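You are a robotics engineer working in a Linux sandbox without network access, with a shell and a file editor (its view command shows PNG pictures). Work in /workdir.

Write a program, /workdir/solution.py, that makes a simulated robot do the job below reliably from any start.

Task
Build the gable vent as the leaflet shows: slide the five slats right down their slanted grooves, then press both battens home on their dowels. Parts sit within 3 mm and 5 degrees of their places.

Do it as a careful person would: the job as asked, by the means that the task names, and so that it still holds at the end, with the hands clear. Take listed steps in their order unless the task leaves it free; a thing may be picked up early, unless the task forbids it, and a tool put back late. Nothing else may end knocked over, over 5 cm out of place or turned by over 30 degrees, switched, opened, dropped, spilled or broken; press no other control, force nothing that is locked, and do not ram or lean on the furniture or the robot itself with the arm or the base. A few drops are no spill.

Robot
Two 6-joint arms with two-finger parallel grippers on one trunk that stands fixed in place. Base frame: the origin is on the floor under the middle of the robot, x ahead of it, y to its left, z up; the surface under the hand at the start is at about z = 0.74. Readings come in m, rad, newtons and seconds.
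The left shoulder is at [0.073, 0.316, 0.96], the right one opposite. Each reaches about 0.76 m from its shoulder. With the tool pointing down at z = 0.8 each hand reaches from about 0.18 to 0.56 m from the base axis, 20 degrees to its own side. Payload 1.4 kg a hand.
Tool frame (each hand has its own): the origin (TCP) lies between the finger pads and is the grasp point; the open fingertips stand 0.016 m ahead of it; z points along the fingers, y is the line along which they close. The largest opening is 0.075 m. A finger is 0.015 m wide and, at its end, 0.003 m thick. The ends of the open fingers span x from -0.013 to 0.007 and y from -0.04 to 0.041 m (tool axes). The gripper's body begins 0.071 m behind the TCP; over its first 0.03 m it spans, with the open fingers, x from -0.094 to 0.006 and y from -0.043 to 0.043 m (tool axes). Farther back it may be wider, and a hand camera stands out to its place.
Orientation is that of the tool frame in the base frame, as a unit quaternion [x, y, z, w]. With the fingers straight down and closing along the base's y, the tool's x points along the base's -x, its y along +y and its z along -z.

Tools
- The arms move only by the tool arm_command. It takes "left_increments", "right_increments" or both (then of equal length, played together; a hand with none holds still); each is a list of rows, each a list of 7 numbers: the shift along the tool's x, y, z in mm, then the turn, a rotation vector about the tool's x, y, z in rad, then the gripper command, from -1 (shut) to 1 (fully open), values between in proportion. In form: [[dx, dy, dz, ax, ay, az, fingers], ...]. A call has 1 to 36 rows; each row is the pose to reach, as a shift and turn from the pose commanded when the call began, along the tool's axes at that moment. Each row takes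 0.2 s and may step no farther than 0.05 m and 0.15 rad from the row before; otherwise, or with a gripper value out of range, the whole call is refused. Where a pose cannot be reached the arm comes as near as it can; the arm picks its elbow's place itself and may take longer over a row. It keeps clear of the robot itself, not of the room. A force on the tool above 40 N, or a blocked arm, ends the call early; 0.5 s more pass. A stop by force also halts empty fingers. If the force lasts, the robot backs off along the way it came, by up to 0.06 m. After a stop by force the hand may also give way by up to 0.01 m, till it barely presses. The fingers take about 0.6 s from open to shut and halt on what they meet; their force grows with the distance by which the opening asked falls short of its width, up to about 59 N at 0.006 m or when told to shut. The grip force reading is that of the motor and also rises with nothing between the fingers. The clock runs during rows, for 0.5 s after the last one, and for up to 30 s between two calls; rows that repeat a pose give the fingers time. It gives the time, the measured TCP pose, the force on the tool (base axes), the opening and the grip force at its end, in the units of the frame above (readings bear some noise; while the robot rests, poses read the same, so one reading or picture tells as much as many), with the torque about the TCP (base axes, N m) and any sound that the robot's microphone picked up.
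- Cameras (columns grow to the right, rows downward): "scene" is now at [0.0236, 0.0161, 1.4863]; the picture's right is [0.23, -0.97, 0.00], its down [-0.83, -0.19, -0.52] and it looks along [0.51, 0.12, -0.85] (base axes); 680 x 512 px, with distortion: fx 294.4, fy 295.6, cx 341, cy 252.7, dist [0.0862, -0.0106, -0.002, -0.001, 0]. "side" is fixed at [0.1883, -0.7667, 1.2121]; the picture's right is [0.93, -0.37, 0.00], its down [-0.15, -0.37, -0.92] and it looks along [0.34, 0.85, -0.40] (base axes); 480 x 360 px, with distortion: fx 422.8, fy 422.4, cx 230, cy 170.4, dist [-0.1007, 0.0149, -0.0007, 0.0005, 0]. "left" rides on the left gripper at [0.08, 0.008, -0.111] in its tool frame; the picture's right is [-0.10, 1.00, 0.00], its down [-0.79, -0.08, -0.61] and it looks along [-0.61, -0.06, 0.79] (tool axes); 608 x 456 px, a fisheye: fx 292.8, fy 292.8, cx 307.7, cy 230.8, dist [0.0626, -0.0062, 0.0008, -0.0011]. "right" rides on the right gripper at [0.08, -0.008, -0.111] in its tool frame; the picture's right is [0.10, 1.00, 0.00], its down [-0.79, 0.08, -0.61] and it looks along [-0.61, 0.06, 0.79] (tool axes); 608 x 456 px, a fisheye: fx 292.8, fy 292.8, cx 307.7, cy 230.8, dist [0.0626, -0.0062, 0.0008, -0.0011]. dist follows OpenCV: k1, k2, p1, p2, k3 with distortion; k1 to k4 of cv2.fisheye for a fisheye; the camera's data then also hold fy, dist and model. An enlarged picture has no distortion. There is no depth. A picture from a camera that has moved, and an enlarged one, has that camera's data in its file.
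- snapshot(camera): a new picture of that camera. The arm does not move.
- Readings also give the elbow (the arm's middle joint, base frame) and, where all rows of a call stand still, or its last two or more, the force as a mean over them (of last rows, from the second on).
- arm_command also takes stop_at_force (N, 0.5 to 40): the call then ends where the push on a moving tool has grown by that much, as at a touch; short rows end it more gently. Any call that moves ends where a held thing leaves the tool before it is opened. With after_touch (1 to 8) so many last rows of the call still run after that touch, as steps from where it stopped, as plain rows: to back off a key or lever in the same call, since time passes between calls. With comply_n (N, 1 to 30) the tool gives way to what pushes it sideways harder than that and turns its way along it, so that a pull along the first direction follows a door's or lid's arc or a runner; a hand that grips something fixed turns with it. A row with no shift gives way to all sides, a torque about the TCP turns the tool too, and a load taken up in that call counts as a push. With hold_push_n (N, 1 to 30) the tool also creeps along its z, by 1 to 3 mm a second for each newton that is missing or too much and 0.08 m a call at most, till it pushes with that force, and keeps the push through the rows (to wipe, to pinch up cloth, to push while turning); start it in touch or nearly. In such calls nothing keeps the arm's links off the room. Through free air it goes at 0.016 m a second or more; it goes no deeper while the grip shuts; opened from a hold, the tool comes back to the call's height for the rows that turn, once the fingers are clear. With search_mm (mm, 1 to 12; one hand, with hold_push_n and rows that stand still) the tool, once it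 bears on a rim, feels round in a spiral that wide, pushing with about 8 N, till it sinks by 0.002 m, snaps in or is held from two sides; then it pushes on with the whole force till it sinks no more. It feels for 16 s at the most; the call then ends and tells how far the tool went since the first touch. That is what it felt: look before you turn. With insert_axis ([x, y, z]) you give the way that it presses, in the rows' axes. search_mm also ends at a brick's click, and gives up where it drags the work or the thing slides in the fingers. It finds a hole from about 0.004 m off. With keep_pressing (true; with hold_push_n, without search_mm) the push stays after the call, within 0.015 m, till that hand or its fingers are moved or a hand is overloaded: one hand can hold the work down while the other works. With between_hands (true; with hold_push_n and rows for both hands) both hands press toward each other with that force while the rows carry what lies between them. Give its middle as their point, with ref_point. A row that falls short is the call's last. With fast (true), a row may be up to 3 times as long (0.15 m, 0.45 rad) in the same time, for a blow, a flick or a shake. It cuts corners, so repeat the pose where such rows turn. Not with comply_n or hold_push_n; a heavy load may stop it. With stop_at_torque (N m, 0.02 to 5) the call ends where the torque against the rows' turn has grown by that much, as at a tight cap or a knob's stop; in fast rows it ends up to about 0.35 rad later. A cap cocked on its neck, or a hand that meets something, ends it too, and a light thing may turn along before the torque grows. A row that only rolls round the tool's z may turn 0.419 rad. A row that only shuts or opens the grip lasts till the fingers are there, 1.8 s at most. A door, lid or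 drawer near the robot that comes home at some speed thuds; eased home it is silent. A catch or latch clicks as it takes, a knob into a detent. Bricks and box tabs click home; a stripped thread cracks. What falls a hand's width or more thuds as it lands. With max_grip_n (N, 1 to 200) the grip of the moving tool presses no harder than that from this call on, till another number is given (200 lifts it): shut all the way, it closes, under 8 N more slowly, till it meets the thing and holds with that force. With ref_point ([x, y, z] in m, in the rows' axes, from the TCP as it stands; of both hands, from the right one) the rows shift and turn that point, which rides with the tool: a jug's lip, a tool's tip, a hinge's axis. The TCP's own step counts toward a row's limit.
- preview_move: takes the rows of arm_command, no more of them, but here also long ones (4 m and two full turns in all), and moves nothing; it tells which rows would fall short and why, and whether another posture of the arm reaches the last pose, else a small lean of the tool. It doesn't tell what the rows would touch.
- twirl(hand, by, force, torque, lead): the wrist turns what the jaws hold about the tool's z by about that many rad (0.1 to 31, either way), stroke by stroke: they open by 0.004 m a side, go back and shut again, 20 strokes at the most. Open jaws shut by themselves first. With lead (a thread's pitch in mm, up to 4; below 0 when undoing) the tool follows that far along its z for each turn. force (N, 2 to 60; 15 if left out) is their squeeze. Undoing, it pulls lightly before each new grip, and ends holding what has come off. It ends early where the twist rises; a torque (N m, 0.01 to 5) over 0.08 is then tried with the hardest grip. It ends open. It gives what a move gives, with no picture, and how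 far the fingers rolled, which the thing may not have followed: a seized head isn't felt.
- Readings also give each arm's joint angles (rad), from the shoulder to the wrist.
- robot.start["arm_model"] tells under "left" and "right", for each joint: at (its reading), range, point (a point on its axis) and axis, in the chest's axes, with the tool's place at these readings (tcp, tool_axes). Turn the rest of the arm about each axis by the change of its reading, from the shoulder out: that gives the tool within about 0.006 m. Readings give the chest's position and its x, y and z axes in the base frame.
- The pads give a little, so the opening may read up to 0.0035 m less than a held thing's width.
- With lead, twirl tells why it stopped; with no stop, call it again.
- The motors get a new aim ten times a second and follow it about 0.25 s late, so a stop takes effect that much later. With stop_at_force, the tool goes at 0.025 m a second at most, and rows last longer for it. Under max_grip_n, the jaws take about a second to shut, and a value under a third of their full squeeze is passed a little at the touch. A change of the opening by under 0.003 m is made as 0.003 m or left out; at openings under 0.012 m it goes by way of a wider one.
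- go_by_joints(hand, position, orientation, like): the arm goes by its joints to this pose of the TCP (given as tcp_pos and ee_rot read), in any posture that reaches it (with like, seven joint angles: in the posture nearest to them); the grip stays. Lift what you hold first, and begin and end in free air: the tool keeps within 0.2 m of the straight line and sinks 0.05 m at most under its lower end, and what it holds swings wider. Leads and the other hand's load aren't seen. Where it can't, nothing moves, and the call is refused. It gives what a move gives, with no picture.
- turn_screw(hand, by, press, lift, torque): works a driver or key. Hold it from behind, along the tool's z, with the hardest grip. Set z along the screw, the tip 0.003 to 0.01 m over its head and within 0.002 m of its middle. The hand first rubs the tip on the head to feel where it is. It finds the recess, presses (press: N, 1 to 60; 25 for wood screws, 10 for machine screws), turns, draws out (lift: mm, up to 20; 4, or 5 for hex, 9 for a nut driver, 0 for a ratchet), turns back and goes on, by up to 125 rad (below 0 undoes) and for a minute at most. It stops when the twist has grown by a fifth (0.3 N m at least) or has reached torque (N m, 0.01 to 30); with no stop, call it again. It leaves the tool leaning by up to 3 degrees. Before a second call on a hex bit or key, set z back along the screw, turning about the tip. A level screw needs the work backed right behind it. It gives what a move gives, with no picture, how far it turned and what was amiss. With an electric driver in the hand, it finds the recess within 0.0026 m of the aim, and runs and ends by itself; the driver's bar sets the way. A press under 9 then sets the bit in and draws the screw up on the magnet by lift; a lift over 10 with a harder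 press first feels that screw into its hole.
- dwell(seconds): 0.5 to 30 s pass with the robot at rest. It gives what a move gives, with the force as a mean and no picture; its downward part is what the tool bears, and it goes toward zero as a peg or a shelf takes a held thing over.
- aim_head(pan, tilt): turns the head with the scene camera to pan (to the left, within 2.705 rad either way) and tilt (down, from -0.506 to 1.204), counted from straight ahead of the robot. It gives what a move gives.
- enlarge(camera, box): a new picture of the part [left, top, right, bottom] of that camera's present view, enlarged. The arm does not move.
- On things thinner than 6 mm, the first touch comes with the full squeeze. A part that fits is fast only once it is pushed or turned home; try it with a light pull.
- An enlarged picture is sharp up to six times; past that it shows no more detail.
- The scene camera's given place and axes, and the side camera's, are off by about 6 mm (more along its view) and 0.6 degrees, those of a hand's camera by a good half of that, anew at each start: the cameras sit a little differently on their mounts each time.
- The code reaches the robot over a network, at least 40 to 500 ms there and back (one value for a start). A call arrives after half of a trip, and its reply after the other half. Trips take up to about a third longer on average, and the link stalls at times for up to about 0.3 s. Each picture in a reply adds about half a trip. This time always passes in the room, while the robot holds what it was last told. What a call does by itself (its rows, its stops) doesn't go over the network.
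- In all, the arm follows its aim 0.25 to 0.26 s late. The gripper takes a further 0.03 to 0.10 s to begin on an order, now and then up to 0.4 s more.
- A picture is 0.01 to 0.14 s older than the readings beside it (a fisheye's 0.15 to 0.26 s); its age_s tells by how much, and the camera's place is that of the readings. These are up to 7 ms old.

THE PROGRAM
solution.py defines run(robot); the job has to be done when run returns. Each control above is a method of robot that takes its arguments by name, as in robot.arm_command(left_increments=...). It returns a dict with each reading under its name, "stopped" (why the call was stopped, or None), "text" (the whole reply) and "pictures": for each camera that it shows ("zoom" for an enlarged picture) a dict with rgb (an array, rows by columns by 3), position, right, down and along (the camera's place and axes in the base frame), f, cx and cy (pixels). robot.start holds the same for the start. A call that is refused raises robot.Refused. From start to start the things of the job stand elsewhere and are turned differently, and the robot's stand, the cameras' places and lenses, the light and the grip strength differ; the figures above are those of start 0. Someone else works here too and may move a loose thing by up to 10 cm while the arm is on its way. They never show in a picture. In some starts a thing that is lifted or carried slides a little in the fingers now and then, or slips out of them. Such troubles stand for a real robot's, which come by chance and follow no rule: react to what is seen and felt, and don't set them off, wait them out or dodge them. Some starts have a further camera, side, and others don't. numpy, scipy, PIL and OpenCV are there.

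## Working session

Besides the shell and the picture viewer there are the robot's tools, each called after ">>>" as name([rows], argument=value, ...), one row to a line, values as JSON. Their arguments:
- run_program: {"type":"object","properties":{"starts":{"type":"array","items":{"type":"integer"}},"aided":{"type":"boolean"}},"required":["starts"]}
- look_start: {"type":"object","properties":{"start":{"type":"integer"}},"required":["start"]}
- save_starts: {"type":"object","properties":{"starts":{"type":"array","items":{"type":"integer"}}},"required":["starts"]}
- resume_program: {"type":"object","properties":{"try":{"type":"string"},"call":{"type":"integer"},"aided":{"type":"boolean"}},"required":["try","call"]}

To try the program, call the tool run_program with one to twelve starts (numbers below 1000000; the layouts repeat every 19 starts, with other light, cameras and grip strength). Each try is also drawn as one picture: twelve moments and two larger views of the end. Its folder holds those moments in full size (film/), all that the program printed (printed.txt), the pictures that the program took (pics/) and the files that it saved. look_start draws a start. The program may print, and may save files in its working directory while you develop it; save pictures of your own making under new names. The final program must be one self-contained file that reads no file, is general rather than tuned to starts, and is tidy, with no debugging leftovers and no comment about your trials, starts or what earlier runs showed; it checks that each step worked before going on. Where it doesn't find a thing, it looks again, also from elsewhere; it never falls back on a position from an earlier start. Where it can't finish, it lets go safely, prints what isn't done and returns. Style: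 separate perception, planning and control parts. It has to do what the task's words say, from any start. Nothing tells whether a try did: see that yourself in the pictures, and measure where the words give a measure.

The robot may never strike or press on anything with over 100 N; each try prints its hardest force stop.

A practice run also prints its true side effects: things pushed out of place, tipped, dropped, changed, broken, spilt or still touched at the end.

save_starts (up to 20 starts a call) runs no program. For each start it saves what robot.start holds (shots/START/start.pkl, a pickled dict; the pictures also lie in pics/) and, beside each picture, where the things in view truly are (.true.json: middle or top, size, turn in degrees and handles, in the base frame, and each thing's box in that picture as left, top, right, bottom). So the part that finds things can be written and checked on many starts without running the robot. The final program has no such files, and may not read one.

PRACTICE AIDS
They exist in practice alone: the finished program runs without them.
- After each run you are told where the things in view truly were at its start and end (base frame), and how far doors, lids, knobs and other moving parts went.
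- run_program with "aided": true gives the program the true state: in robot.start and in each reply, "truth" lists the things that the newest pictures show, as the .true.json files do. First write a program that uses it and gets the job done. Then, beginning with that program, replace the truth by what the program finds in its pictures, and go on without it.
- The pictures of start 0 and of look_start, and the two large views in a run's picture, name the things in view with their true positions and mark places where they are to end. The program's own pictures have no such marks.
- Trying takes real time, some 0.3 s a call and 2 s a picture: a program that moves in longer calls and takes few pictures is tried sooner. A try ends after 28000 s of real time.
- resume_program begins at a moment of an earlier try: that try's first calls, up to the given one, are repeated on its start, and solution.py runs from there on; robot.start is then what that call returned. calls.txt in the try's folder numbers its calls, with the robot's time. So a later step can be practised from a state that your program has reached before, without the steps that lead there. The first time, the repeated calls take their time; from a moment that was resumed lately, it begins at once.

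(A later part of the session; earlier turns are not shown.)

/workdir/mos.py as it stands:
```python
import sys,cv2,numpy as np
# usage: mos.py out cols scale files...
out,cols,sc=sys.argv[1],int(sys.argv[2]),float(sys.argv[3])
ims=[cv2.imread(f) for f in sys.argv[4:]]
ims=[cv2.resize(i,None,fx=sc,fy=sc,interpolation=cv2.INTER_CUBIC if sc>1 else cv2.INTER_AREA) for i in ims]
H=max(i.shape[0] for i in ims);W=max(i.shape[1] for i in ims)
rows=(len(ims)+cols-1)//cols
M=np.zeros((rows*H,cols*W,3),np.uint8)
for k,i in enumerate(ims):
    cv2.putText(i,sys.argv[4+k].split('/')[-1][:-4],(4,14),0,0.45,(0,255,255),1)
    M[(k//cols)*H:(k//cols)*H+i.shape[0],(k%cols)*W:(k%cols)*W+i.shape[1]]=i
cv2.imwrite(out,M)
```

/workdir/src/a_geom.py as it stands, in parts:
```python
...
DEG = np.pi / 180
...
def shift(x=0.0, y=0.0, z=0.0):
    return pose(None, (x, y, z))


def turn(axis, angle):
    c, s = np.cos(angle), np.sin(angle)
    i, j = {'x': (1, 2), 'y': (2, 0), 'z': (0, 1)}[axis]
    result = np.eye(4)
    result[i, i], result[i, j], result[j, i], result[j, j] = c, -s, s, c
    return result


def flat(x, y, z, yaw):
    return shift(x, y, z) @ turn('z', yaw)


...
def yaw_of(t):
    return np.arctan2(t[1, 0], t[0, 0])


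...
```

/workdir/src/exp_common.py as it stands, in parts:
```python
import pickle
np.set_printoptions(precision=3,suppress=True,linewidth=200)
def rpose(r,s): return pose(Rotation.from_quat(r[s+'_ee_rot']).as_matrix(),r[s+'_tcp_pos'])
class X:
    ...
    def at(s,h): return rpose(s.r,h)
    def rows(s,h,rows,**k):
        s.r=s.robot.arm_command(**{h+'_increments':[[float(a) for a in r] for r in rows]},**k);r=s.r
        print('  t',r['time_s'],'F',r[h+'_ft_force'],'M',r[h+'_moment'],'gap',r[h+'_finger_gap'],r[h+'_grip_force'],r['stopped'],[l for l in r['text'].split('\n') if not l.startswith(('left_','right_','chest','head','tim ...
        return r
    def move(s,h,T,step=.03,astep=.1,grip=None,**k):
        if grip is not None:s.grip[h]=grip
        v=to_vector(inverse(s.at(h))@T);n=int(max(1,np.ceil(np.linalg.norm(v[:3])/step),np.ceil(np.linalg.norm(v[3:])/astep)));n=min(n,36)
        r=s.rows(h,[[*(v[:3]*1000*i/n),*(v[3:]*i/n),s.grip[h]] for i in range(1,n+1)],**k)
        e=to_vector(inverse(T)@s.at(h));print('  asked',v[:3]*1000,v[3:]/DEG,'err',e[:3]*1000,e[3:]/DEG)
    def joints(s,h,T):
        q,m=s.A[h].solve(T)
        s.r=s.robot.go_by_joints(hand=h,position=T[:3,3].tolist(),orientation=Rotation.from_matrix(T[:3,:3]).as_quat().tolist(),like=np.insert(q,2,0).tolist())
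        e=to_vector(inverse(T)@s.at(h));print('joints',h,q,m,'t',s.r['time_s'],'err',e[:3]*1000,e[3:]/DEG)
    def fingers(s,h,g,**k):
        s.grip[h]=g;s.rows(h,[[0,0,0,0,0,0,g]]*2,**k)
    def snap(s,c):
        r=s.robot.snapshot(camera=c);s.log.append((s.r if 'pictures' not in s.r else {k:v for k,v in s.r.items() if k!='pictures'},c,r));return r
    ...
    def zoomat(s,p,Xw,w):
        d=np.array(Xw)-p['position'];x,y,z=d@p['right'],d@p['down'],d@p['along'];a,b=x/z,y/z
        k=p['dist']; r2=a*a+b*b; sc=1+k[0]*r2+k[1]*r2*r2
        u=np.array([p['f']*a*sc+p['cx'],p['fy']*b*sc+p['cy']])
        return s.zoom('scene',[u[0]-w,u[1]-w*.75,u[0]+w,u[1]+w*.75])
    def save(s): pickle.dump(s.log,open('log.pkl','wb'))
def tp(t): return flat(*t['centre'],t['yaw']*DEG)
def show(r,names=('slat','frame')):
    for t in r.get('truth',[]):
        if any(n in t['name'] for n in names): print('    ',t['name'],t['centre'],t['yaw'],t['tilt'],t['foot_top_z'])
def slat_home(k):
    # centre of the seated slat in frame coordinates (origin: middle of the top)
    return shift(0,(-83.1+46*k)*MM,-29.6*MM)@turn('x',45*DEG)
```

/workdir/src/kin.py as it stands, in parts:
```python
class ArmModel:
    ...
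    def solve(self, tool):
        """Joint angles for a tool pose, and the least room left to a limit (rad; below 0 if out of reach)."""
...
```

```bash
cd /workdir; R=runs/005_start5; grep -v "slat \[0.[456]... 0.3\|\[0.4., 0.309\|\[0.[456].., 0.3" $R/printed.txt | head -72 | cut -c1-220; ls $R/pics/*.png | xargs -n1 basename | tr '\n' ' '
```

```text
joints right [-0.775  0.053  1.693  1.396  1.571 -0.775] 0.13992085529036902 t 1.0 err [-1.  -0.7  2. ] [-0.115  0.115  0.   ]
0 (array([-0.139,  0.389,  2.07 ,  0.683,  1.571,  1.589]), np.float64(0.4704692579020848)) [(array([ 0.948,  0.143,  2.527, -0.124,  2.117,  2.225]), np.float64(-0.16541914345404152)), (array([ 0.613,  0.58 ,  1.899, -0
1 (array([ 0.127,  0.431,  2.006,  0.705,  1.571, -1.286]), np.float64(0.7730135982392219)) [(array([ 1.128,  0.367,  2.195,  0.088,  2.211, -0.731]), np.float64(0.8591193414662608)), (array([ 0.783,  0.734,  1.613,  0.1
joints left [ 0.127  0.303  1.872  0.966  1.571 -1.286] 0.5694193634238605 t 2.6 err [-1.025  1.356 -3.1  ] [-0.708 -0.299 -0.245]
  t 4.0 F [-4.0, 0.1, 1.0] M [0.01, 0.01, -0.03] gap 0.0381 0.0 None ["left joints allow a turn about the tool's z of: [0.698, -3.491]"] []
  asked [ 1.204 -1.76  33.075] [0.708 0.299 0.245] err [ 0.724 -2.012 -0.4  ] [ 0.41  -0.049  0.24 ]
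  t 4.8 F [-1.8, 0.7, -0.2] M [-0.04, 0.05, -0.02] gap 0.0381 0.1 None ["left joints allow a turn about the tool's z of: [0.698, -3.491]"] []
  asked [-0.715  2.017  0.386] [-0.41   0.049 -0.24 ] err [ 1.119 -1.949  1.8  ] [ 0.472  0.2   -0.009]
  t 6.5 F [-0.2, -0.3, 1.4] M [0.01, 0.01, -0.02] gap 0.0381 0.0 None ["left joints allow a turn about the tool's z of: [0.698, -3.491]"] []
  asked [-1.252  2.264 38.179] [-0.472 -0.2    0.009] err [-0.828  3.311 -0.6  ] [-0.162 -0.013 -0.009]
     vent frame [0.485, 0.008, 0.779] -97.0 0 [0.74, 0.818]
     cedar slat [0.385, 0.301, 0.787] -81.0 0 [0.752, 0.822]
  t 8.1 F [-1.3, 0.1, 0.2] M [0.03, -0.08, -0.11] gap 0.0088 59.7 None ["left joints allow a turn about the tool's z of: [0.698, -3.491]"] []
     vent frame [0.485, 0.008, 0.779] -97.0 0 [0.74, 0.818]
     cedar slat [0.386, 0.301, 0.787] -81.0 1 [0.752, 0.822]
  t 10.5 F [-5.0, 0.2, -2.2] M [-0.04, -0.07, -0.05] gap 0.0088 60.2 None ["left joints allow a turn about the tool's z of: [0.698, -3.491]"] []
  asked [  1.387  -1.652 -90.805] [ 0.162  0.013 -0.24 ] err [ 1.492 -0.472  5.2  ] [ 0.472  0.2   -0.245]
     vent frame [0.485, 0.008, 0.779] -97.0 0 [0.74, 0.818]
     cedar slat [0.384, 0.302, 0.872] -80.0 2 [0.837, 0.908]
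joints left [ 0.802  0.619  1.615  0.247  2.032 -1.051] 1.0080754735504462 t 12.1 err [-4.017 -3.092 -2.493] [ 0.667 -0.722  0.588]
  t 13.5 F [2.9, -4.1, -0.4] M [0.03, 0.1, -0.05] gap 0.0088 60.7 None ["left joints allow a turn about the tool's z of: [0.873, -3.142]"] []
  asked [  4.132 -17.886  23.864] [-0.667  0.722 -0.588] err [1.612 1.902 1.652] [ 0.013  0.405 -0.337]
  t 14.3 F [1.8, -1.6, -0.1] M [0.05, 0.05, -0.04] gap 0.0088 59.5 None ["left joints allow a turn about the tool's z of: [0.873, -3.142]"] []
  asked [-1.589 -1.911 -1.663] [-0.013 -0.405  0.337] err [ 2.152 -2.757  2.085] [0.32  0.495 0.041]
     vent frame [0.485, 0.008, 0.779] -97.0 0 [0.74, 0.818]
     cedar slat [0.511, 0.011, 0.84] -97.0 43 [0.81, 0.871]
joints right [0.225 0.434 1.518 0.995 1.615 0.22 ] 0.5413414117242226 t 16.3 err [-1.671  2.8   -1.702] [-0.126 -0.715 -0.103]
  t 17.8 F [-0.4, -0.4, 1.3] M [-0.02, -0.01, -0.03] gap 0.0 45.8 None ["right joints allow a turn about the tool's z of: [1.92, -2.269]"] []
0 1 [ 1.376 -2.171  0.672] [0.39  0.144 0.348] [1.6, -2.5, -0.3]
0 1 [ 1.83  -0.367  0.638] [0.277 0.246 0.102] [1.6, -1.8, -1.5]
0 1 [ 0.518 -1.249  0.319] [0.042 0.308 0.737] [1.7, -1.4, -0.8]
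0 1 [ 0.517 -0.339 -0.747] [0. 0. 0.] [0.9, -1.8, -1.2]
0 2 [3.329 0.555 0.741] [-0.255  0.492 -0.41 ] [1.4, -2.3, -0.8]
0 -1 [-0.447 -0.457 -0.038] [0. 0. 0.] [-2.5, 1.6, -1.2]
0 -1 [-0.318  0.026 -0.261] [ 0.255 -0.492  0.41 ] [0.2, 0.4, -0.2]
0 -1 [-1.949  0.242 -0.776] [-0.38  -0.357  0.175] [-0.7, 1.3, -2.9]
0 -1 [-0.89   1.149  0.138] [-0.39  -0.143 -0.348] [-3.0, 4.9, -0.8]
0 -2 [-1.246  2.804 -1.178] [-0.799 -0.213 -0.092] [-1.2, 0.9, -0.8]
1 1 [-0.37   0.459 -0.111] [-0.032 -0.522 -0.216] [-1.3, 0.8, -1.1]
1 1 [-0.111  1.004  0.014] [-0.359  0.379 -0.131] [-0.7, 1.9, -1.7]
1 1 [ 0.051  0.705 -0.141] [ 0.461 -0.265 -0.146] [-2.0, 3.6, -0.4]
1 1 [-0.36   1.735 -0.106] [-0.216 -0.012  0.032] [-3.6, 5.4, -0.7]
1 2 [-0.097  1.499 -0.339] [-0.142  0.391 -0.162] [-1.4, 1.2, 0.1]
1 -1 [-1.344 -0.877 -0.75 ] [ 0.142 -0.391  0.162] [-0.6, 2.3, 0.1]
1 -1 [0.679 0.509 0.373] [0. 0. 0.] [-0.2, -0.5, 0.0]
1 -1 [-0.504 -0.596 -0.601] [ 0.114 -0.102  0.245] [3.3, -4.2, -1.2]
1 -1 [-0.153 -0.979  0.433] [0. 0. 0.] [0.7, -1.7, -1.1]
1 -2 [ 0.021 -2.202  0.201] [0.277 0.245 0.102] [0.5, -0.8, 0.1]
2 1 [ 0.01  -0.142  0.282] [-0.277 -0.245 -0.102] [0.0, 0.4, 0.3]
2 1 [ 0.394 -0.46   0.391] [0. 0. 0.] [-0.5, -0.4, 3.0]
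2 1 [ 0.685 -0.412  1.432] [-0.012  0.216 -0.522] [-1.5, 0.2, -0.6]
2 1 [ 0.116 -1.001  1.263] [0.912 0.112 0.336] [-1.1, 1.0, 0.3]
2 2 [ 0.148 -0.925  1.62 ] [0.032 0.522 0.215] [-2.0, 2.2, 0.4]
2 -1 [ 0.002  0.141 -0.142] [0. 0. 0.] [-1.1, 1.2, -0.4]
2 -1 [-0.307  0.168 -0.26 ] [-0.032 -0.522 -0.215] [-0.5, -0.6, -0.5]
2 -1 [-0.752 -0.009 -0.579] [-0.245  0.277  0.113] [2.0, -1.7, -1.7]
2 -1 [-0.222 -0.123 -0.125] [ 0.256 -0.492  0.409] [0.8, -1.8, -0.9]
2 -2 [-0.12   0.22  -0.487] [-0.256  0.492 -0.409] [2.0, -3.1, -2.8]
3 1 [-0.34  -0.819  0.451] [ 0.256 -0.492  0.409] [1.0, -1.1, -1.2]
3 1 [ 1.805 -2.294 -0.005] [2.225 1.316 0.189] [-1.1, 1.4, -1.4]
3 1 [ 0.015  0.28  -0.146] [-0.523  0.032  0.009] [1.2, -0.5, -0.4]
3 1 [-0.154 -0.136 -0.555] [ 2.702 -0.188  0.801] [0.0, 0.0, -1.5]
3 2 [-0.085  1.421 -0.308] [ 2.077 -0.365 -1.705] [-1.5, 1.8, -1.1]
3 -1 [-0.837  0.121 -0.578] [-0.892 -0.531  0.715] [0.6, 0.5, 0.2]
3 -1 [ 0.535  0.376 -0.053] [-0.355  0.377 -0.137] [1.0, -0.1, -0.8]
3 -1 [-1.141 -2.074  0.781] [-1.915 -0.548  0.132] [-3.4, 4.0, -1.1]
3 -1 [1.228 1.032 0.31 ] [ 0.1    0.111 -0.278] [-0.3, -0.6, -0.5]
3 -2 [-1.056  0.384  0.219] [-2.613 -1.466 -0.525] [3.0, -4.4, -1.1]
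4 1 [ 1.031 -0.379 -0.514] [0.506 2.449 0.679] [-0.7, 0.2, -1.5]
4 1 [ 0.188 -0.019 -0.156] [-0.357  0.379 -0.134] [-3.6, 4.6, -1.3]
4 1 [ 0.53   0.728 -0.538] [-0.224  1.014 -0.197] [0.4, 0.9, -0.5]
4 1 [ 0.922  0.342 -0.205] [-0.604  0.656 -0.024] [-0.6, 0.2, -1.3]
000_left.png 000_right.png 000_scene.png 000_side.png 002_scene.png 004_left.png 005_scene.png 008_left.png 009_zoom.png 011_left.png 012_zoom.png 015_left.png 016_zoom.png 018_left.png 019_zoom.png 024_left.png 025_scene.png 026_zoom.png 029_right.png 030_scene.png 031_side.png 
```

```bash
cd /workdir; P=runs/005_start5/pics; python3 mos.py v/a.png 3 1 $P/008_left.png $P/009_zoom.png $P/015_left.png $P/018_left.png $P/024_left.png $P/026_zoom.png $P/029_right.png $P/030_scene.png $P/031_side.png
```

```text
(no output)
```

View /workdir/v/a.png

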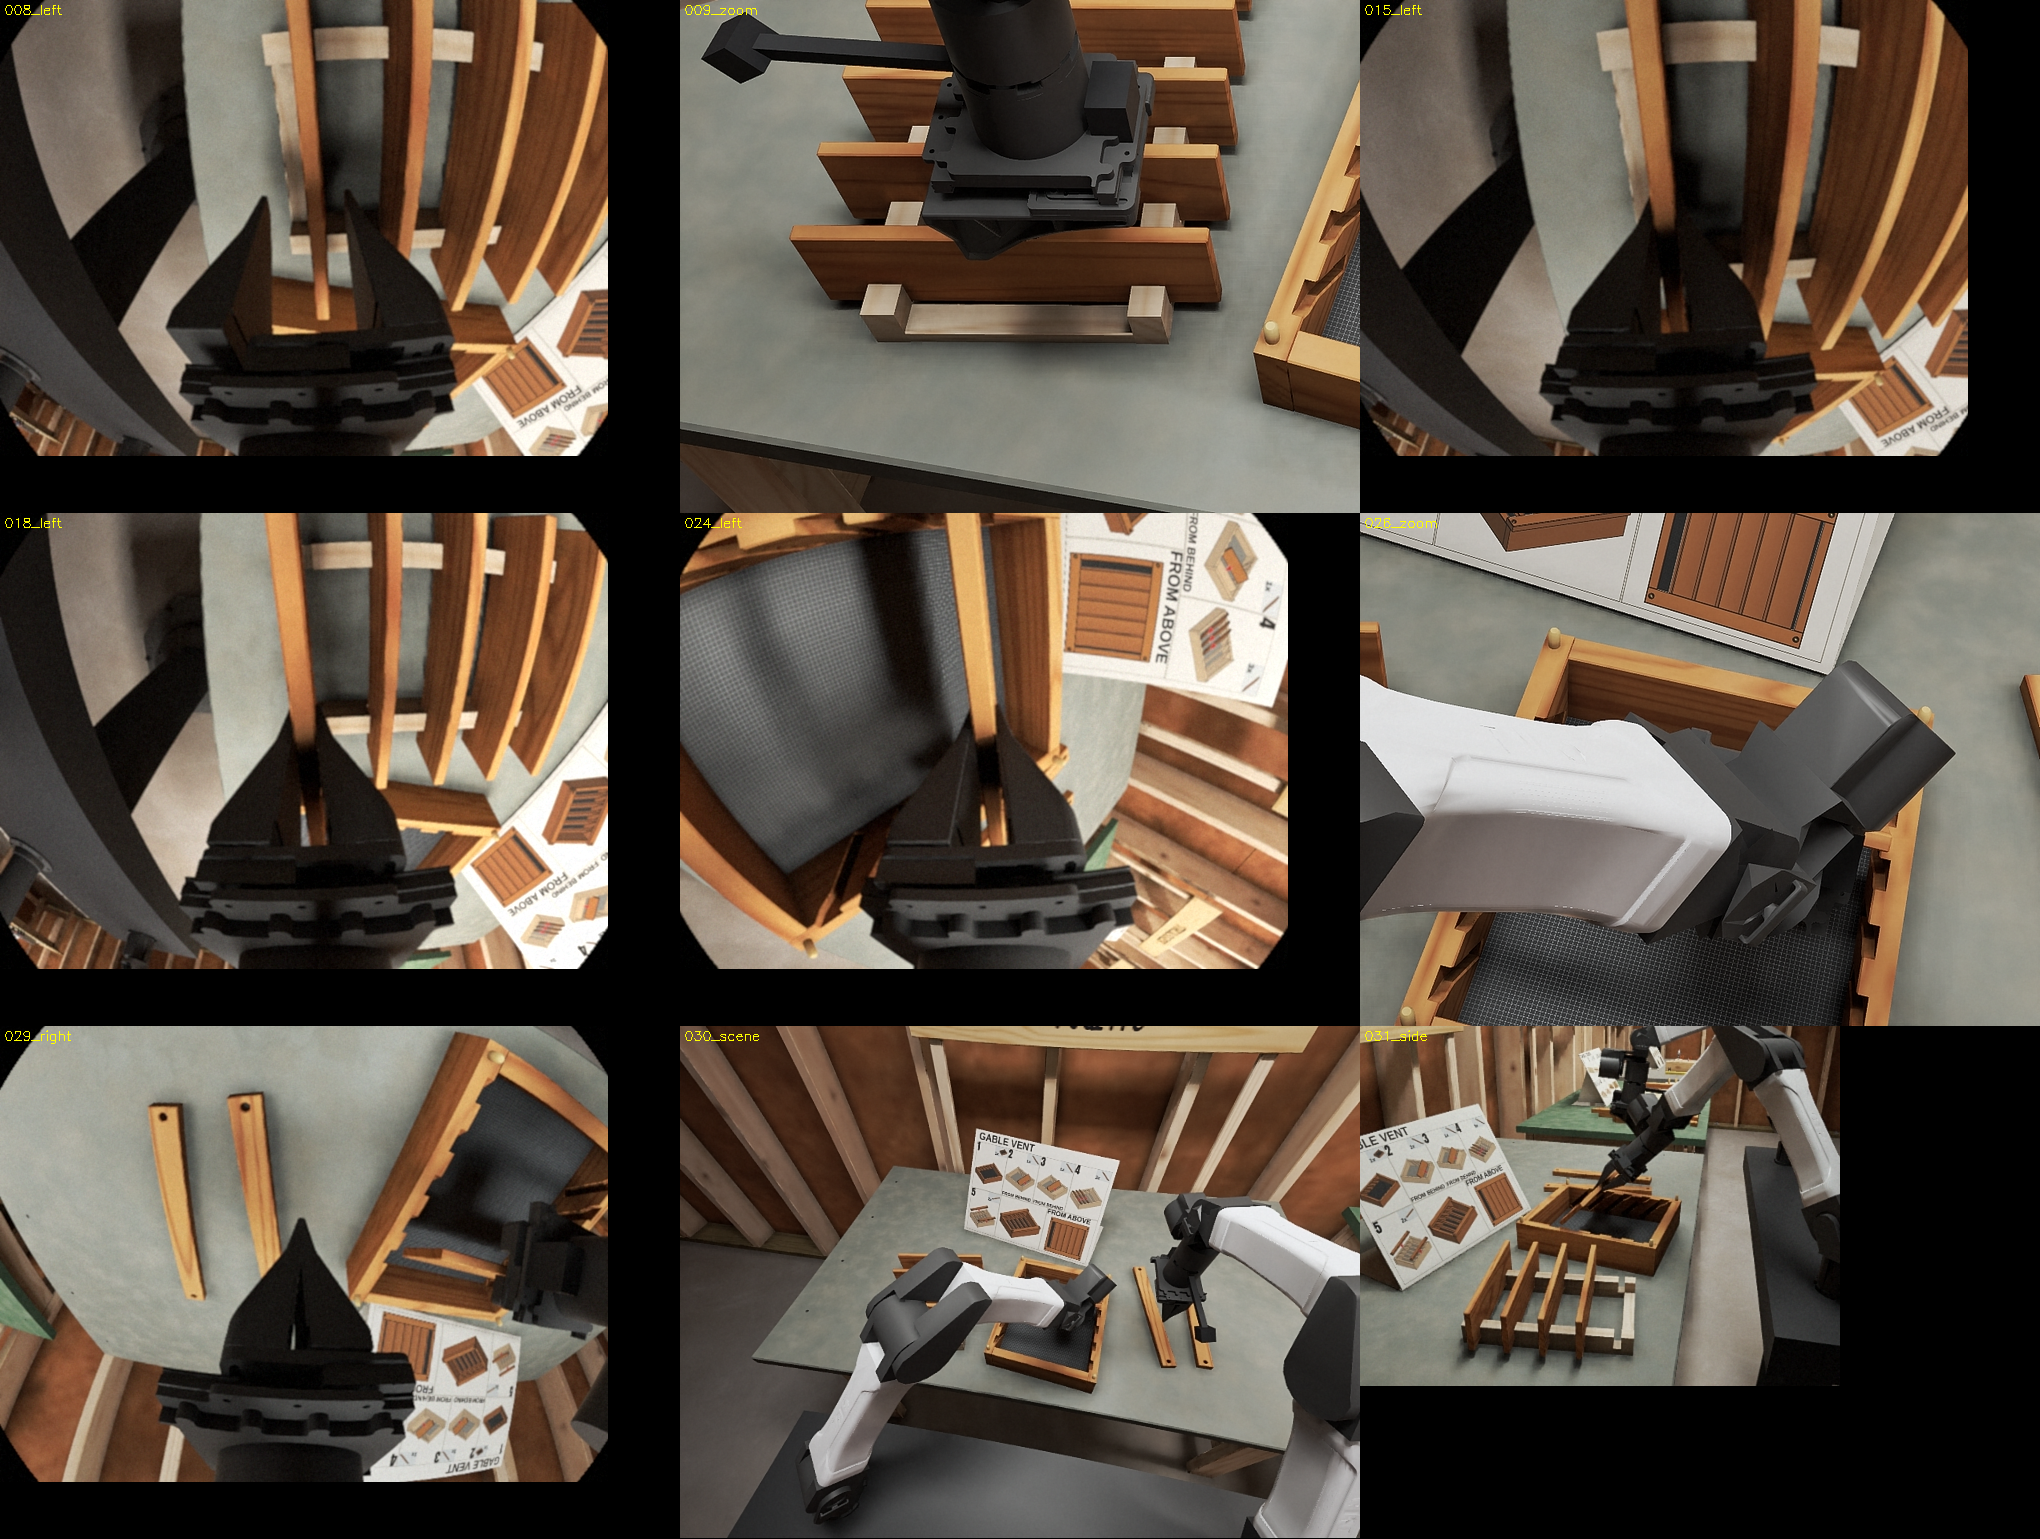

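```bash
cd /workdir; cat > src/exp2.py <<'EOF'
def things(x,name):
    r=x.snap('side');return [t for t in r['truth'] if t['name']==name]
def near(ts,p): return min(ts,key=lambda t:np.linalg.norm(np.array(t['centre'])-p))
def run(robot):
    x=X(robot);T=robot.start['truth']
    F=tp([t for t in T if t['name']=='vent frame'][0])@shift(z=.8035-.779)
    S=tp(sorted([t for t in T if t['name']=='cedar slat'],key=lambda t:t['centre'][0])[0])
    x.joints('right',flat(F[0,3]-.02,F[1,3]-.24,.90,0)@turn('y',-.3)@turn('y',np.pi))
    G=shift(0,0,0.025)@turn('z',np.pi)@turn('x',np.pi)
    x.joints('left',shift(z=.07)@S@G)
    x.move('left',shift(z=.04)@S@G,grip=0)
    x.move('left',S@G,step=.01)
    x.fingers('left',-1)
    x.move('left',shift(z=.09)@S@G,step=.015)
    P=F@slat_home(4)@shift(z=.09)
    x.joints('left',shift(z=.03)@P@G)
    for goal in (shift(z=.01)@P,P,P,P):
        t=near(things(x,'cedar slat'),P[:3,3]);print(t,goal[:3,3])
        A=x.at('left');B=A.copy();B[:3,3]+=goal[:3,3]-t['centre']
        x.move('left',B,step=.01)
    x.snap('right');x.snap('left')
    for i in range(5):
        x.move('left',shift(*(-.012*P[:3,2]))@x.at('left'),step=.004)
        r=x.snap('right');show(r)
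    x.fingers('left',-.5)
    r=x.snap('right');show(r);print((F@slat_home(4))[:3,3])
    x.move('left',shift(*(.05*P[:3,2]))@x.at('left'))
    r=x.snap('right');show(r)
    x.joints('left',shift(.22,.5,1.0)@turn('y',np.pi))
    # batten
    F=tp(things(x,'vent frame')[0])@shift(z=.8035-.779)
    B=tp(near(things(x,'cedar batten'),F[:3,3]))
    G=shift(z=.012)@turn('x',20*DEG)@turn('z',-np.pi/2)@turn('x',np.pi)
    H=F@shift(.12,0,.008)
    print(x.A['right'].solve(B@G),x.A['right'].solve(H@G))
    x.joints('right',shift(z=.06)@B@G)
    x.snap('right')
    x.move('right',shift(z=.03)@B@G,step=.01)
    x.snap('right')
    x.move('right',B@G,step=.01)
    x.fingers('right',-1)
    x.snap('right')
    x.move('right',shift(z=.11)@B@G,step=.02)
    x.move('right',shift(z=.04)@H@G,step=.02)
    for goal in (shift(z=.03)@H,shift(z=.025)@H,shift(z=.025)@H,shift(z=.025)@H):
        t=near(things(x,'cedar batten'),H[:3,3]);print(t,goal[:3,3])
        A=x.at('right');Bn=turn('z',yaw_of(H)-t['yaw']*DEG)@A;Bn[:3,3]=A[:3,3]+goal[:3,3]-t['centre']
        x.move('right',Bn,step=.01)
    x.snap('right');p=x.snap('scene')['pictures']['scene'];x.zoomat(p,H[:3,3],90)
    for i in range(8):
        x.move('right',shift(z=-.006)@x.at('right'),step=.003)
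        show(x.zoomat(p,H[:3,3],90),('batten','frame'))
    x.save()
EOF
cat src/a_geom.py src/kin.py src/exp_common.py src/exp2.py > solution.py
```

```text
(no output)
```

>>> run_program(starts=[5], aided=true)

```text
start 5: the program ran to its end; ended at 52 s after 70 calls; force stops 0; side effects: vent batten1 is still touched; picture: runs/006_start5/film.png
truly, at the start (base frame, m): vent frame middle [0.485, 0.008, 0.779], turned -97.0 degrees; cedar slat middle [0.385, 0.301, 0.787], turned -81.0 degrees; cedar slat middle [0.44, 0.309, 0.787], turned -81.0 degrees; cedar slat middle [0.494, 0.318, 0.787], turned -81.0 degrees; cedar slat middle [0.548, 0.327, 0.787], turned -81.0 degrees; cedar slat middle [0.603, 0.336, 0.787], turned -81.0 degrees; cedar batten middle [0.563, -0.25, 0.748], turned -80.0 degrees; cedar batten middle [0.579, -0.357, 0.748], turned -90.0 degrees; slat rack middle [0.494, 0.318, 0.757], turned -81.0 degrees
truly, at the end (base frame, m): vent frame middle [0.485, 0.007, 0.779], turned -97.0 degrees; cedar slat middle [0.585, -0.004, 0.774], turned -97.0 degrees; cedar slat middle [0.439, 0.309, 0.787], turned -81.0 degrees; cedar slat middle [0.494, 0.318, 0.787], turned -81.0 degrees; cedar slat middle [0.548, 0.327, 0.787], turned -81.0 degrees; cedar slat middle [0.602, 0.336, 0.787], turned -81.0 degrees; cedar batten middle [0.471, -0.112, 0.815], turned -97.0 degrees; cedar batten middle [0.579, -0.357, 0.748], turned -90.0 degrees; slat rack middle [0.493, 0.318, 0.757], turned -81.0 degrees; vent leaflet middle [0.838, 0.105, 0.873], turned -103.0 degrees
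-0.02, 0.19, 0.01] gap 0.0313 59.4 None ["right joints allow a turn about the tool's z of: [1.396, -2.793]"] []
  asked [ 2.105 -0.036  5.618] [0. 0. 0.] err [-0.827 -0.383 -2.042] [-0.121 -0.104  0.022]
     vent frame [0.485, 0.007, 0.779] -97.0 0 [0.74, 0.818]
     cedar batten [0.471, -0.112, 0.824] -97.0 3 [0.813, 0.835]
     cedar batten [0.579, -0.357, 0.748] -90.0 0 [0.74, 0.756]
  t 46.2 F [3.8, 2.1, 2.3] M [0.0, 0.25, 0.02] gap 0.0313 59.8 None ["right joints allow a turn about the tool's z of: [1.396, -2.793]"] []
  asked [ 2.116 -0.049  5.614] [0. 0. 0.] err [-0.903  0.79  -3.286] [-0.121 -0.104  0.022]
     vent frame [0.485, 0.007, 0.779] -97.0 0 [0.74, 0.818]
     cedar batten [0.471, -0.111, 0.821] -97.0 3 [0.811, 0.831]
     cedar batten [0.579, -0.357, 0.748] -90.0 0 [0.74, 0.756]
  t 47.6 F [-0.6, 0.2, 4.0] M [-0.02, 0.21, -0.03] gap 0.0313 59.9 None ["right joints allow a turn about the tool's z of: [1.396, -2.793]"] []
  asked [ 2.126 -0.061  5.61 ] [0. 0. 0.] err [-1.644 -0.315 -3.338] [ 0.125 -0.12   0.093]
     vent frame [0.485, 0.007, 0.779] -97.0 0 [0.74, 0.818]
     cedar batten [0.471, -0.111, 0.82] -97.0 3 [0.809, 0.83]
     cedar batten [0.579, -0.357, 0.748] -90.0 0 [0.74, 0.756]
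  t 49.0 F [-0.5, -0.1, 4.8] M [-0.03, 0.36, -0.08] gap 0.0313 59.0 None ["right joints allow a turn about the tool's z of: [1.396, -2.793]"] []
  asked [ 2.137 -0.053  5.606] [0. 0. 0.] err [-1.518  0.224 -4.342] [-0.112  0.008  0.021]
     vent frame [0.485, 0.007, 0.779] -97.0 0 [0.74, 0.818]
     cedar batten [0.471, -0.111, 0.818] -97.0 3 [0.808, 0.829]
     cedar batten [0.579, -0.357, 0.748] -90.0 0 [0.74, 0.756]
  t 50.4 F [0.7, -0.2, 7.5] M [-0.05, 0.38, -0.06] gap 0.0313 60.0 None ["right joints allow a turn about the tool's z of: [1.396, -2.793]"] []
  asked [ 2.137 -0.064  5.606] [0. 0. 0.] err [-1.666  0.173 -3.858] [-0.121 -0.104  0.022]
     vent frame [0.485, 0.007, 0.779] -97.0 0 [0.74, 0.818]
     cedar batten [0.471, -0.111, 0.817] -97.0 3 [0.807, 0.827]
     cedar batten [0.579, -0.357, 0.748] -90.0 0 [0.74, 0.756]
  t 51.6 F [-0.6, -0.3, 10.9] M [0.0, 0.32, -0.1] gap 0.0313 58.9 None ["right joints allow a turn about the tool's z of: [1.396, -2.793]"] []
  asked [ 2.147 -0.077  5.602] [0. 0. 0.] err [-2.281 -1.121 -3.211] [ 0.034 -0.132  0.234]
     vent frame [0.485, 0.007, 0.779] -97.0 0 [0.74, 0.818]
     cedar batten [0.471, -0.112, 0.815] -97.0 3 [0.806, 0.825]
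     cedar batten [0.579, -0.357, 0.748] -90.0 0 [0.74, 0.756]
```

```bash
cd /workdir; R=$(ls -d runs/*|tail -1); grep -v "slat \[0.[456]... 0.3\|\[0.4., 0.309\|\[0.[456].., 0.3\|0.579, -0.357" $R/printed.txt | sed 's/\["\(left\|right\) joints allow[^]]*\]"//; s/.size.*yaw/yaw/' | cut -c1-200; ls $R/pics/*.png | xargs -n1 basename | tr '\n' ' '
```

```text
joints right [0.169 0.454 1.576 0.816 1.621 0.162] 0.7200776309963526 t 1.2 err [-1.555  3.    -2.659] [-0.017 -0.757 -0.113]
joints left [ 0.127  0.303  1.872  0.966  1.571 -1.286] 0.5694193634238605 t 2.6 err [-0.75   2.817 -2.9  ] [-0.633 -0.212 -0.245]
  t 3.7 F [4.8, -0.3, 0.2] M [0.02, 0.05, 0.07] gap 0.0381 0.0 None ] []
  asked [ 0.885 -3.177 32.864] [0.633 0.212 0.245] err [ 0.043 -2.828 -0.4  ] [0.472 0.2   0.24 ]
  t 5.3 F [0.8, -0.5, 1.7] M [0.01, 0.05, -0.02] gap 0.0381 0.2 None ] []
  asked [-0.171  3.161 40.375] [-0.472 -0.2   -0.24 ] err [-0.317 -0.556  1.3  ] [-0.162 -0.013  0.078]
  t 6.5 F [-1.9, 0.4, -0.5] M [-0.01, 0.0, 0.01] gap 0.0088 60.3 None ] []
  t 8.6 F [0.0, -0.1, -2.3] M [-0.01, -0.07, 0.0] gap 0.0088 60.4 None ] []
  asked [ -0.067   0.557 -92.599] [ 0.162  0.013 -0.078] err [-0.026  0.806  5.2  ] [0.721 0.138 0.078]
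joints left [ 0.788  0.664  1.585  0.225  2.023 -1.064] 0.9952669814920021 t 9.8 err [-4.933 -2.957 -2.65 ] [ 0.401 -0.692  0.343]
{'name': 'cedar slat', 'centre': [0.516, 0.002, 0.865], yaw': -97.0, 'tilt': 44, 'foot_top_z': [0.836, 0.893]} [0.522 0.003 0.848]
  t 11.0 F [-0.2, -0.2, 0.5] M [0.01, 0.04, 0.0] gap 0.0088 60.2 None ] []
  asked [ 2.327 -8.172 16.45 ] [0. 0. 0.] err [5.905 2.092 2.223] [ 0.045  0.666 -0.345]
{'name': 'cedar slat', 'centre': [0.525, 0.008, 0.847], yaw': -97.0, 'tilt': 44, 'foot_top_z': [0.818, 0.875]} [0.522 0.003 0.838]
  t 12.2 F [0.3, 0.6, -0.6] M [0.04, 0.06, -0.04] gap 0.0088 59.8 None ] []
  asked [-4.873 -8.377  5.031] [0. 0. 0.] err [0.698 1.278 0.471] [ 0.004 -0.061  0.15 ]
{'name': 'cedar slat', 'centre': [0.525, 0.006, 0.838], yaw': -97.0, 'tilt': 44, 'foot_top_z': [0.809, 0.867]} [0.522 0.003 0.838]
  t 13.2 F [-0.1, 0.9, -0.1] M [0.0, 0.06, -0.03] gap 0.0088 59.8 None ] []
  asked [-2.898 -2.229 -1.551] [0. 0. 0.] err [-1.037 -0.495 -0.292] [ 0.023 -0.178  0.009]
{'name': 'cedar slat', 'centre': [0.521, 0.002, 0.837], yaw': -97.0, 'tilt': 44, 'foot_top_z': [0.809, 0.866]} [0.522 0.003 0.838]
  t 14.2 F [1.0, 0.0, 0.0] M [0.01, 0.0, -0.02] gap 0.0088 59.9 None ] []
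  asked [1.571 0.943 0.167] [0. 0. 0.] err [-0.765 -1.294  0.187] [0. 0. 0.]
  t 15.8 F [-1.7, 1.9, 0.2] M [-0.02, -0.01, 0.0] gap 0.0088 60.2 None ] []
  asked [ 0.056  0.099 11.999] [0. 0. 0.] err [ 1.489  0.102 -1.845] [-0.293  0.269 -0.403]
     vent frame [0.485, 0.008, 0.779] -97.0 0 [0.74, 0.818]
     cedar slat [0.527, 0.002, 0.83] -97.0 44 [0.802, 0.858]
  t 17.1 F [-0.6, 0.6, 0.1] M [0.0, 0.02, 0.05] gap 0.0088 59.4 None ] []
  asked [-0.001  0.038 12.   ] [0. 0. 0.] err [ 0.533 -0.783 -0.477] [0.083 0.009 0.178]
     vent frame [0.485, 0.008, 0.779] -97.0 0 [0.74, 0.818]
     cedar slat [0.535, 0.001, 0.821] -97.0 44 [0.793, 0.849]
  t 18.5 F [-4.3, 3.7, 0.0] M [-0.02, -0.01, 0.0] gap 0.0088 59.8 None ] []
  asked [-0.003  0.055 12.   ] [0. 0. 0.] err [-1.35   2.071 -0.6  ] [-0.262 -0.032 -0.095]
     vent frame [0.485, 0.008, 0.779] -97.0 0 [0.74, 0.818]
     cedar slat [0.545, 0.0, 0.814] -97.0 45 [0.786, 0.843]
  t 19.9 F [-2.8, 1.6, 1.6] M [-0.02, 0.0, 0.03] gap 0.0088 60.2 None ] []
  asked [ 0.004  0.    12.   ] [0. 0. 0.] err [0.923 0.042 0.909] [-0.07   0.079  0.033]
     vent frame [0.485, 0.007, 0.779] -97.0 0 [0.74, 0.818]
     cedar slat [0.553, -0.001, 0.806] -97.0 45 [0.777, 0.834]
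  t 21.3 F [-5.1, 6.0, 1.2] M [-0.07, -0.03, 0.05] gap 0.0088 59.7 None ] []
  asked [-0.013 -0.014 12.   ] [0. 0. 0.] err [-0.366  0.076 -0.045] [-0.07   0.079  0.033]
     vent frame [0.485, 0.007, 0.779] -97.0 0 [0.74, 0.818]
     cedar slat [0.562, -0.002, 0.797] -97.0 44 [0.769, 0.825]
  t 22.9 F [-1.2, 1.3, 0.1] M [-0.01, 0.0, -0.02] gap 0.0187 0.0 None ] []
     vent frame [0.485, 0.007, 0.779] -97.0 0 [0.74, 0.818]
     cedar slat [0.585, -0.004, 0.774] -97.0 45 [0.746, 0.802]
[ 0.585 -0.004  0.774]
  t 24.1 F [3.9, -3.5, -1.9] M [-0.05, -0.03, -0.06] gap 0.0187 0.0 None ] []
  asked [  0.053   0.059 -50.   ] [0. 0. 0.] err [-1.086 -0.652  4.523] [-0.005 -0.211  0.087]
     vent frame [0.485, 0.007, 0.779] -97.0 0 [0.74, 0.818]
     cedar slat [0.585, -0.004, 0.774] -97.0 45 [0.746, 0.802]
joints left [-0.775  0.053  1.693  1.396  1.571 -0.775] 0.13992085529036902 t 26.1 err [-0.5  1.8  0.9] [-0.229  0.344  0.229]
(array([ 0.097,  0.967,  1.291,  0.535,  1.544, -0.073]), np.float64(0.6963193290962733)) (array([0.448, 0.676, 1.545, 0.623, 1.756, 0.542]), np.float64(0.9126611662771527))
joints right [ 0.097  0.872  1.216  0.705  1.544 -0.073] 0.6023499770447771 t 27.5 err [2.77  0.625 2.291] [-0.11   0.102 -0.001]
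  t 28.9 F [3.1, -0.1, 0.7] M [-0.03, 0.07, 0.01] gap 0.0751 0.0 None ] []
  asked [ 7.445 -0.675 25.912] [ 0.11  -0.102  0.001] err [-6.855  0.586 -6.657] [ 0.049 -0.471 -0.039]
  t 30.5 F [-0.9, 0.3, 4.7] M [-0.16, 0.02, -0.05] gap 0.0751 0.1 None ] []
  asked [17.402 -0.544 34.706] [-0.049  0.471  0.039] err [-1.226  0.261 -2.64 ] [ 0.164 -0.218  0.067]
  t 31.9 F [-1.1, 1.1, 2.5] M [-0.03, 0.08, 0.0] gap 0.0313 59.9 None ] []
  t 33.9 F [3.4, 0.3, -3.3] M [-0.01, -0.08, 0.02] gap 0.0313 59.9 None ] []
  asked [ -36.775   -0.111 -100.376] [-0.164  0.218 -0.067] err [ 9.556 -1.101 15.89 ] [0.049 1.394 0.223]
  t 36.3 F [0.5, 1.0, -0.6] M [0.0, -0.02, 0.06] gap 0.0313 59.8 None ] []
  asked [ 57.261 152.736 -31.545] [ 5.57  -1.389 15.821] err [-1.494 -1.48  -3.5  ] [-0.194 -0.079 -0.677]
{'name': 'cedar batten', 'centre': [0.472, -0.125, 0.851], yaw': -95.0, 'tilt': 3, 'foot_top_z': [0.841, 0.86]} [ 0.47  -0.112  0.842]
  t 37.5 F [-3.9, -2.3, -0.3] M [0.01, 0.05, 0.06] gap 0.0313 59.3 None ] []
  asked [ 6.102 12.647  7.872] [0.687 0.002 1.878] err [-0.03   0.342 -3.396] [-0.238 -0.34   0.14 ]
{'name': 'cedar batten', 'centre': [0.47, -0.113, 0.845], yaw': -97.0, 'tilt': 3, 'foot_top_z': [0.835, 0.856]} [ 0.47  -0.112  0.837]
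  t 38.5 F [-2.5, -1.0, -0.2] M [0.03, 0.04, 0.02] gap 0.0313 60.1 None ] []
  asked [2.74  0.907 8.054] [0. 0. 0.] err [-3.164  0.976 -1.592] [-0.24  -0.229  0.051]
{'name': 'cedar batten', 'centre': [0.473, -0.111, 0.839], yaw': -97.0, 'tilt': 3, 'foot_top_z': [0.828, 0.851]} [ 0.47  -0.112  0.837]
  t 39.5 F [3.9, 3.7, -0.1] M [0.01, 0.04, 0.04] gap 0.0313 59.6 None ] []
  asked [ 3.158 -1.493  1.469] [0. 0. 0.] err [ 1.227 -0.602  1.563] [ 0.24   0.229 -0.051]
{'name': 'cedar batten', 'centre': [0.469, -0.113, 0.834], yaw': -97.0, 'tilt': 3, 'foot_top_z': [0.824, 0.844]} [ 0.47  -0.112  0.837]
  t 40.5 F [1.2, 0.0, -2.4] M [0.07, -0.09, -0.01] gap 0.0313 59.9 None ] []
  asked [-2.025  1.094 -1.909] [0. 0. 0.] err [ 1.802 -1.191  1.352] [ 0.121  0.104 -0.022]
  t 42.2 F [1.7, 0.7, 1.3] M [0.0, 0.02, 0.06] gap 0.0313 59.7 None ] []
  asked [ 2.083 -0.011  5.627] [0. 0. 0.] err [-3.49   1.785 -4.356] [-0.361 -0.333  0.073]
     vent frame [0.485, 0.007, 0.779] -97.0 0 [0.74, 0.818]
     cedar batten [0.472, -0.112, 0.834] -97.0 3 [0.823, 0.846]
  t 43.6 F [1.5, 0.4, 0.4] M [0.02, 0.04, 0.04] gap 0.0313 59.5 None ] []
  asked [ 2.116 -0.049  5.614] [0. 0. 0.] err [ 0.916 -0.294  0.828] [ 0.121  0.104 -0.022]
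     vent frame [0.485, 0.007, 0.779] -97.0 0 [0.74, 0.818]
     cedar batten [0.471, -0.112, 0.828] -97.0 3 [0.817, 0.839]
  t 45.0 F [0.1, -0.2, -0.3] M [-0.02, 0.19, 0.01] gap 0.0313 59.4 None ] []
  asked [ 2.105 -0.036  5.618] [0. 0. 0.] err [-0.827 -0.383 -2.042] [-0.121 -0.104  0.022]
     vent frame [0.485, 0.007, 0.779] -97.0 0 [0.74, 0.818]
     cedar batten [0.471, -0.112, 0.824] -97.0 3 [0.813, 0.835]
  t 46.2 F [3.8, 2.1, 2.3] M [0.0, 0.25, 0.02] gap 0.0313 59.8 None ] []
  asked [ 2.116 -0.049  5.614] [0. 0. 0.] err [-0.903  0.79  -3.286] [-0.121 -0.104  0.022]
     vent frame [0.485, 0.007, 0.779] -97.0 0 [0.74, 0.818]
     cedar batten [0.471, -0.111, 0.821] -97.0 3 [0.811, 0.831]
  t 47.6 F [-0.6, 0.2, 4.0] M [-0.02, 0.21, -0.03] gap 0.0313 59.9 None ] []
  asked [ 2.126 -0.061  5.61 ] [0. 0. 0.] err [-1.644 -0.315 -3.338] [ 0.125 -0.12   0.093]
     vent frame [0.485, 0.007, 0.779] -97.0 0 [0.74, 0.818]
     cedar batten [0.471, -0.111, 0.82] -97.0 3 [0.809, 0.83]
  t 49.0 F [-0.5, -0.1, 4.8] M [-0.03, 0.36, -0.08] gap 0.0313 59.0 None ] []
  asked [ 2.137 -0.053  5.606] [0. 0. 0.] err [-1.518  0.224 -4.342] [-0.112  0.008  0.021]
     vent frame [0.485, 0.007, 0.779] -97.0 0 [0.74, 0.818]
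     cedar batten [0.471, -0.111, 0.818] -97.0 3 [0.808, 0.829]
  t 50.4 F [0.7, -0.2, 7.5] M [-0.05, 0.38, -0.06] gap 0.0313 60.0 None ] []
  asked [ 2.137 -0.064  5.606] [0. 0. 0.] err [-1.666  0.173 -3.858] [-0.121 -0.104  0.022]
     vent frame [0.485, 0.007, 0.779] -97.0 0 [0.74, 0.818]
     cedar batten [0.471, -0.111, 0.817] -97.0 3 [0.807, 0.827]
  t 51.6 F [-0.6, -0.3, 10.9] M [0.0, 0.32, -0.1] gap 0.0313 58.9 None ] []
  asked [ 2.147 -0.077  5.602] [0. 0. 0.] err [-2.281 -1.121 -3.211] [ 0.034 -0.132  0.234]
     vent frame [0.485, 0.007, 0.779] -97.0 0 [0.74, 0.818]
     cedar batten [0.471, -0.112, 0.815] -97.0 3 [0.806, 0.825]
000_left.png 000_right.png 000_scene.png 000_side.png 009_side.png 012_side.png 014_side.png 016_side.png 018_right.png 019_left.png 021_right.png 024_right.png 026_right.png 028_right.png 030_right.png 033_right.png 035_right.png 037_side.png 038_side.png 040_right.png 043_right.png 046_right.png 050_side.png 052_side.png 054_side.png 057_side.png 059_right.png 060_scene.png 061_zoom.png 063_zoom.png 065_zoom.png 067_zoom.png 070_zoom.png 072_zoom.png 074_zoom.png 076_zoom.png 079_zoom.png 
```

```bash
cd /workdir; python3 - <<'EOF'
s=open('src/exp_common.py').read()
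s=s.replace("if not l.startswith(('left_','right_','chest','head','time'))],list(r.get('pictures',{})))","if not l.startswith(('left','right','chest','head','time'))])")
s=s.replace("import pickle\n","import pickle,builtins\n_f=open('out.txt','w')\ndef print(*a): builtins.print(*a,file=_f,flush=True)\n")
s+='''
def things(x,name,c='side'):
    r=x.snap(c);return [t for t in r['truth'] if t['name']==name]
def near(ts,p): return min(ts,key=lambda t:np.linalg.norm(np.array(t['centre'])-p))
'''
open('src/exp_common.py','w').write(s)
EOF
cat > src/exp3.py <<'EOF'
def run(robot):
    robot.start.update({k:v for k,v in robot.dwell(seconds=.5).items() if k!='pictures'})
    robot.start.setdefault('arm_model',{s:{'point':[[.06,y,0]],'range':[[-2.58309, 3.01942], [-1.53589, 2.05949], [0.0, 0.0], [0.03491, 3.05433], [-1.53589, 1.53589], [0.03491, 3.10669], [-2.05949, 2.05949]]} for s,y in (('left',.3),('right',-.3))})
    x=X(robot);x.grip['right']=-1
    F=flat(.485,.007,.8035,-97*DEG);H=F@shift(.12,0,.008)
    def b(): t=near(things(x,'cedar batten'),H[:3,3]);print('   ',t['centre'],t['yaw'],t['tilt'],t['foot_top_z'])
    x.fingers('right',.3);b()
    x.move('right',shift(z=.06)@x.at('right'));b()
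    x.fingers('right',-1)
    for y,tilt in ((-.115,5),(.115,20)):
        P=H@shift(0,y,.008+.016)@turn('x',tilt*DEG)@turn('z',-np.pi/2)@turn('x',np.pi)
        x.move('right',shift(z=.03)@P);x.move('right',shift(z=.01)@P)
        for i in range(7):
            x.move('right',shift(z=-.008)@x.at('right'),step=.004);b()
            if x.r['stopped']:break
        x.snap('right')
        x.move('right',shift(z=.05)@P);b()
    p=x.snap('scene')['pictures']['scene'];x.joints('right',shift(.22,-.5,1.0)@turn('y',np.pi));x.zoomat(p,H[:3,3],70)
EOF
cat src/a_geom.py src/kin.py src/exp_common.py src/exp3.py > solution.py; tail -3 runs/006_start5/calls.txt
```

```text
68 50.5 s enlarge
69 51.6 s arm_command
70 51.7 s enlarge
```

>>> resume_program(try="runs/006_start5", call=70, aided=true)

```text
start 5: the program ran to its end; ended at 85 s after 47 calls; force stops 1, the hardest at 40 N; side effects: none; picture: runs/007_start5/film.png
truly, at the start (base frame, m): vent frame middle [0.485, 0.008, 0.779], turned -97.0 degrees; cedar slat middle [0.385, 0.301, 0.787], turned -81.0 degrees; cedar slat middle [0.44, 0.309, 0.787], turned -81.0 degrees; cedar slat middle [0.494, 0.318, 0.787], turned -81.0 degrees; cedar slat middle [0.548, 0.327, 0.787], turned -81.0 degrees; cedar slat middle [0.603, 0.336, 0.787], turned -81.0 degrees; cedar batten middle [0.563, -0.25, 0.748], turned -80.0 degrees; cedar batten middle [0.579, -0.357, 0.748], turned -90.0 degrees; slat rack middle [0.494, 0.318, 0.757], turned -81.0 degrees
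truly, at the end (base frame, m): vent frame middle [0.485, 0.01, 0.779], turned -96.0 degrees; cedar slat middle [0.585, -0.001, 0.774], turned -96.0 degrees; cedar slat middle [0.439, 0.309, 0.787], turned -81.0 degrees; cedar slat middle [0.494, 0.318, 0.787], turned -81.0 degrees; cedar slat middle [0.548, 0.327, 0.787], turned -81.0 degrees; cedar slat middle [0.602, 0.336, 0.787], turned -81.0 degrees; cedar batten middle [0.473, -0.11, 0.812], turned -96.0 degrees; cedar batten middle [0.579, -0.357, 0.748], turned -90.0 degrees; vent leaflet middle [0.838, 0.105, 0.873], turned -103.0 degrees; slat rack middle [0.493, 0.318, 0.757], turned -81.0 degrees
```

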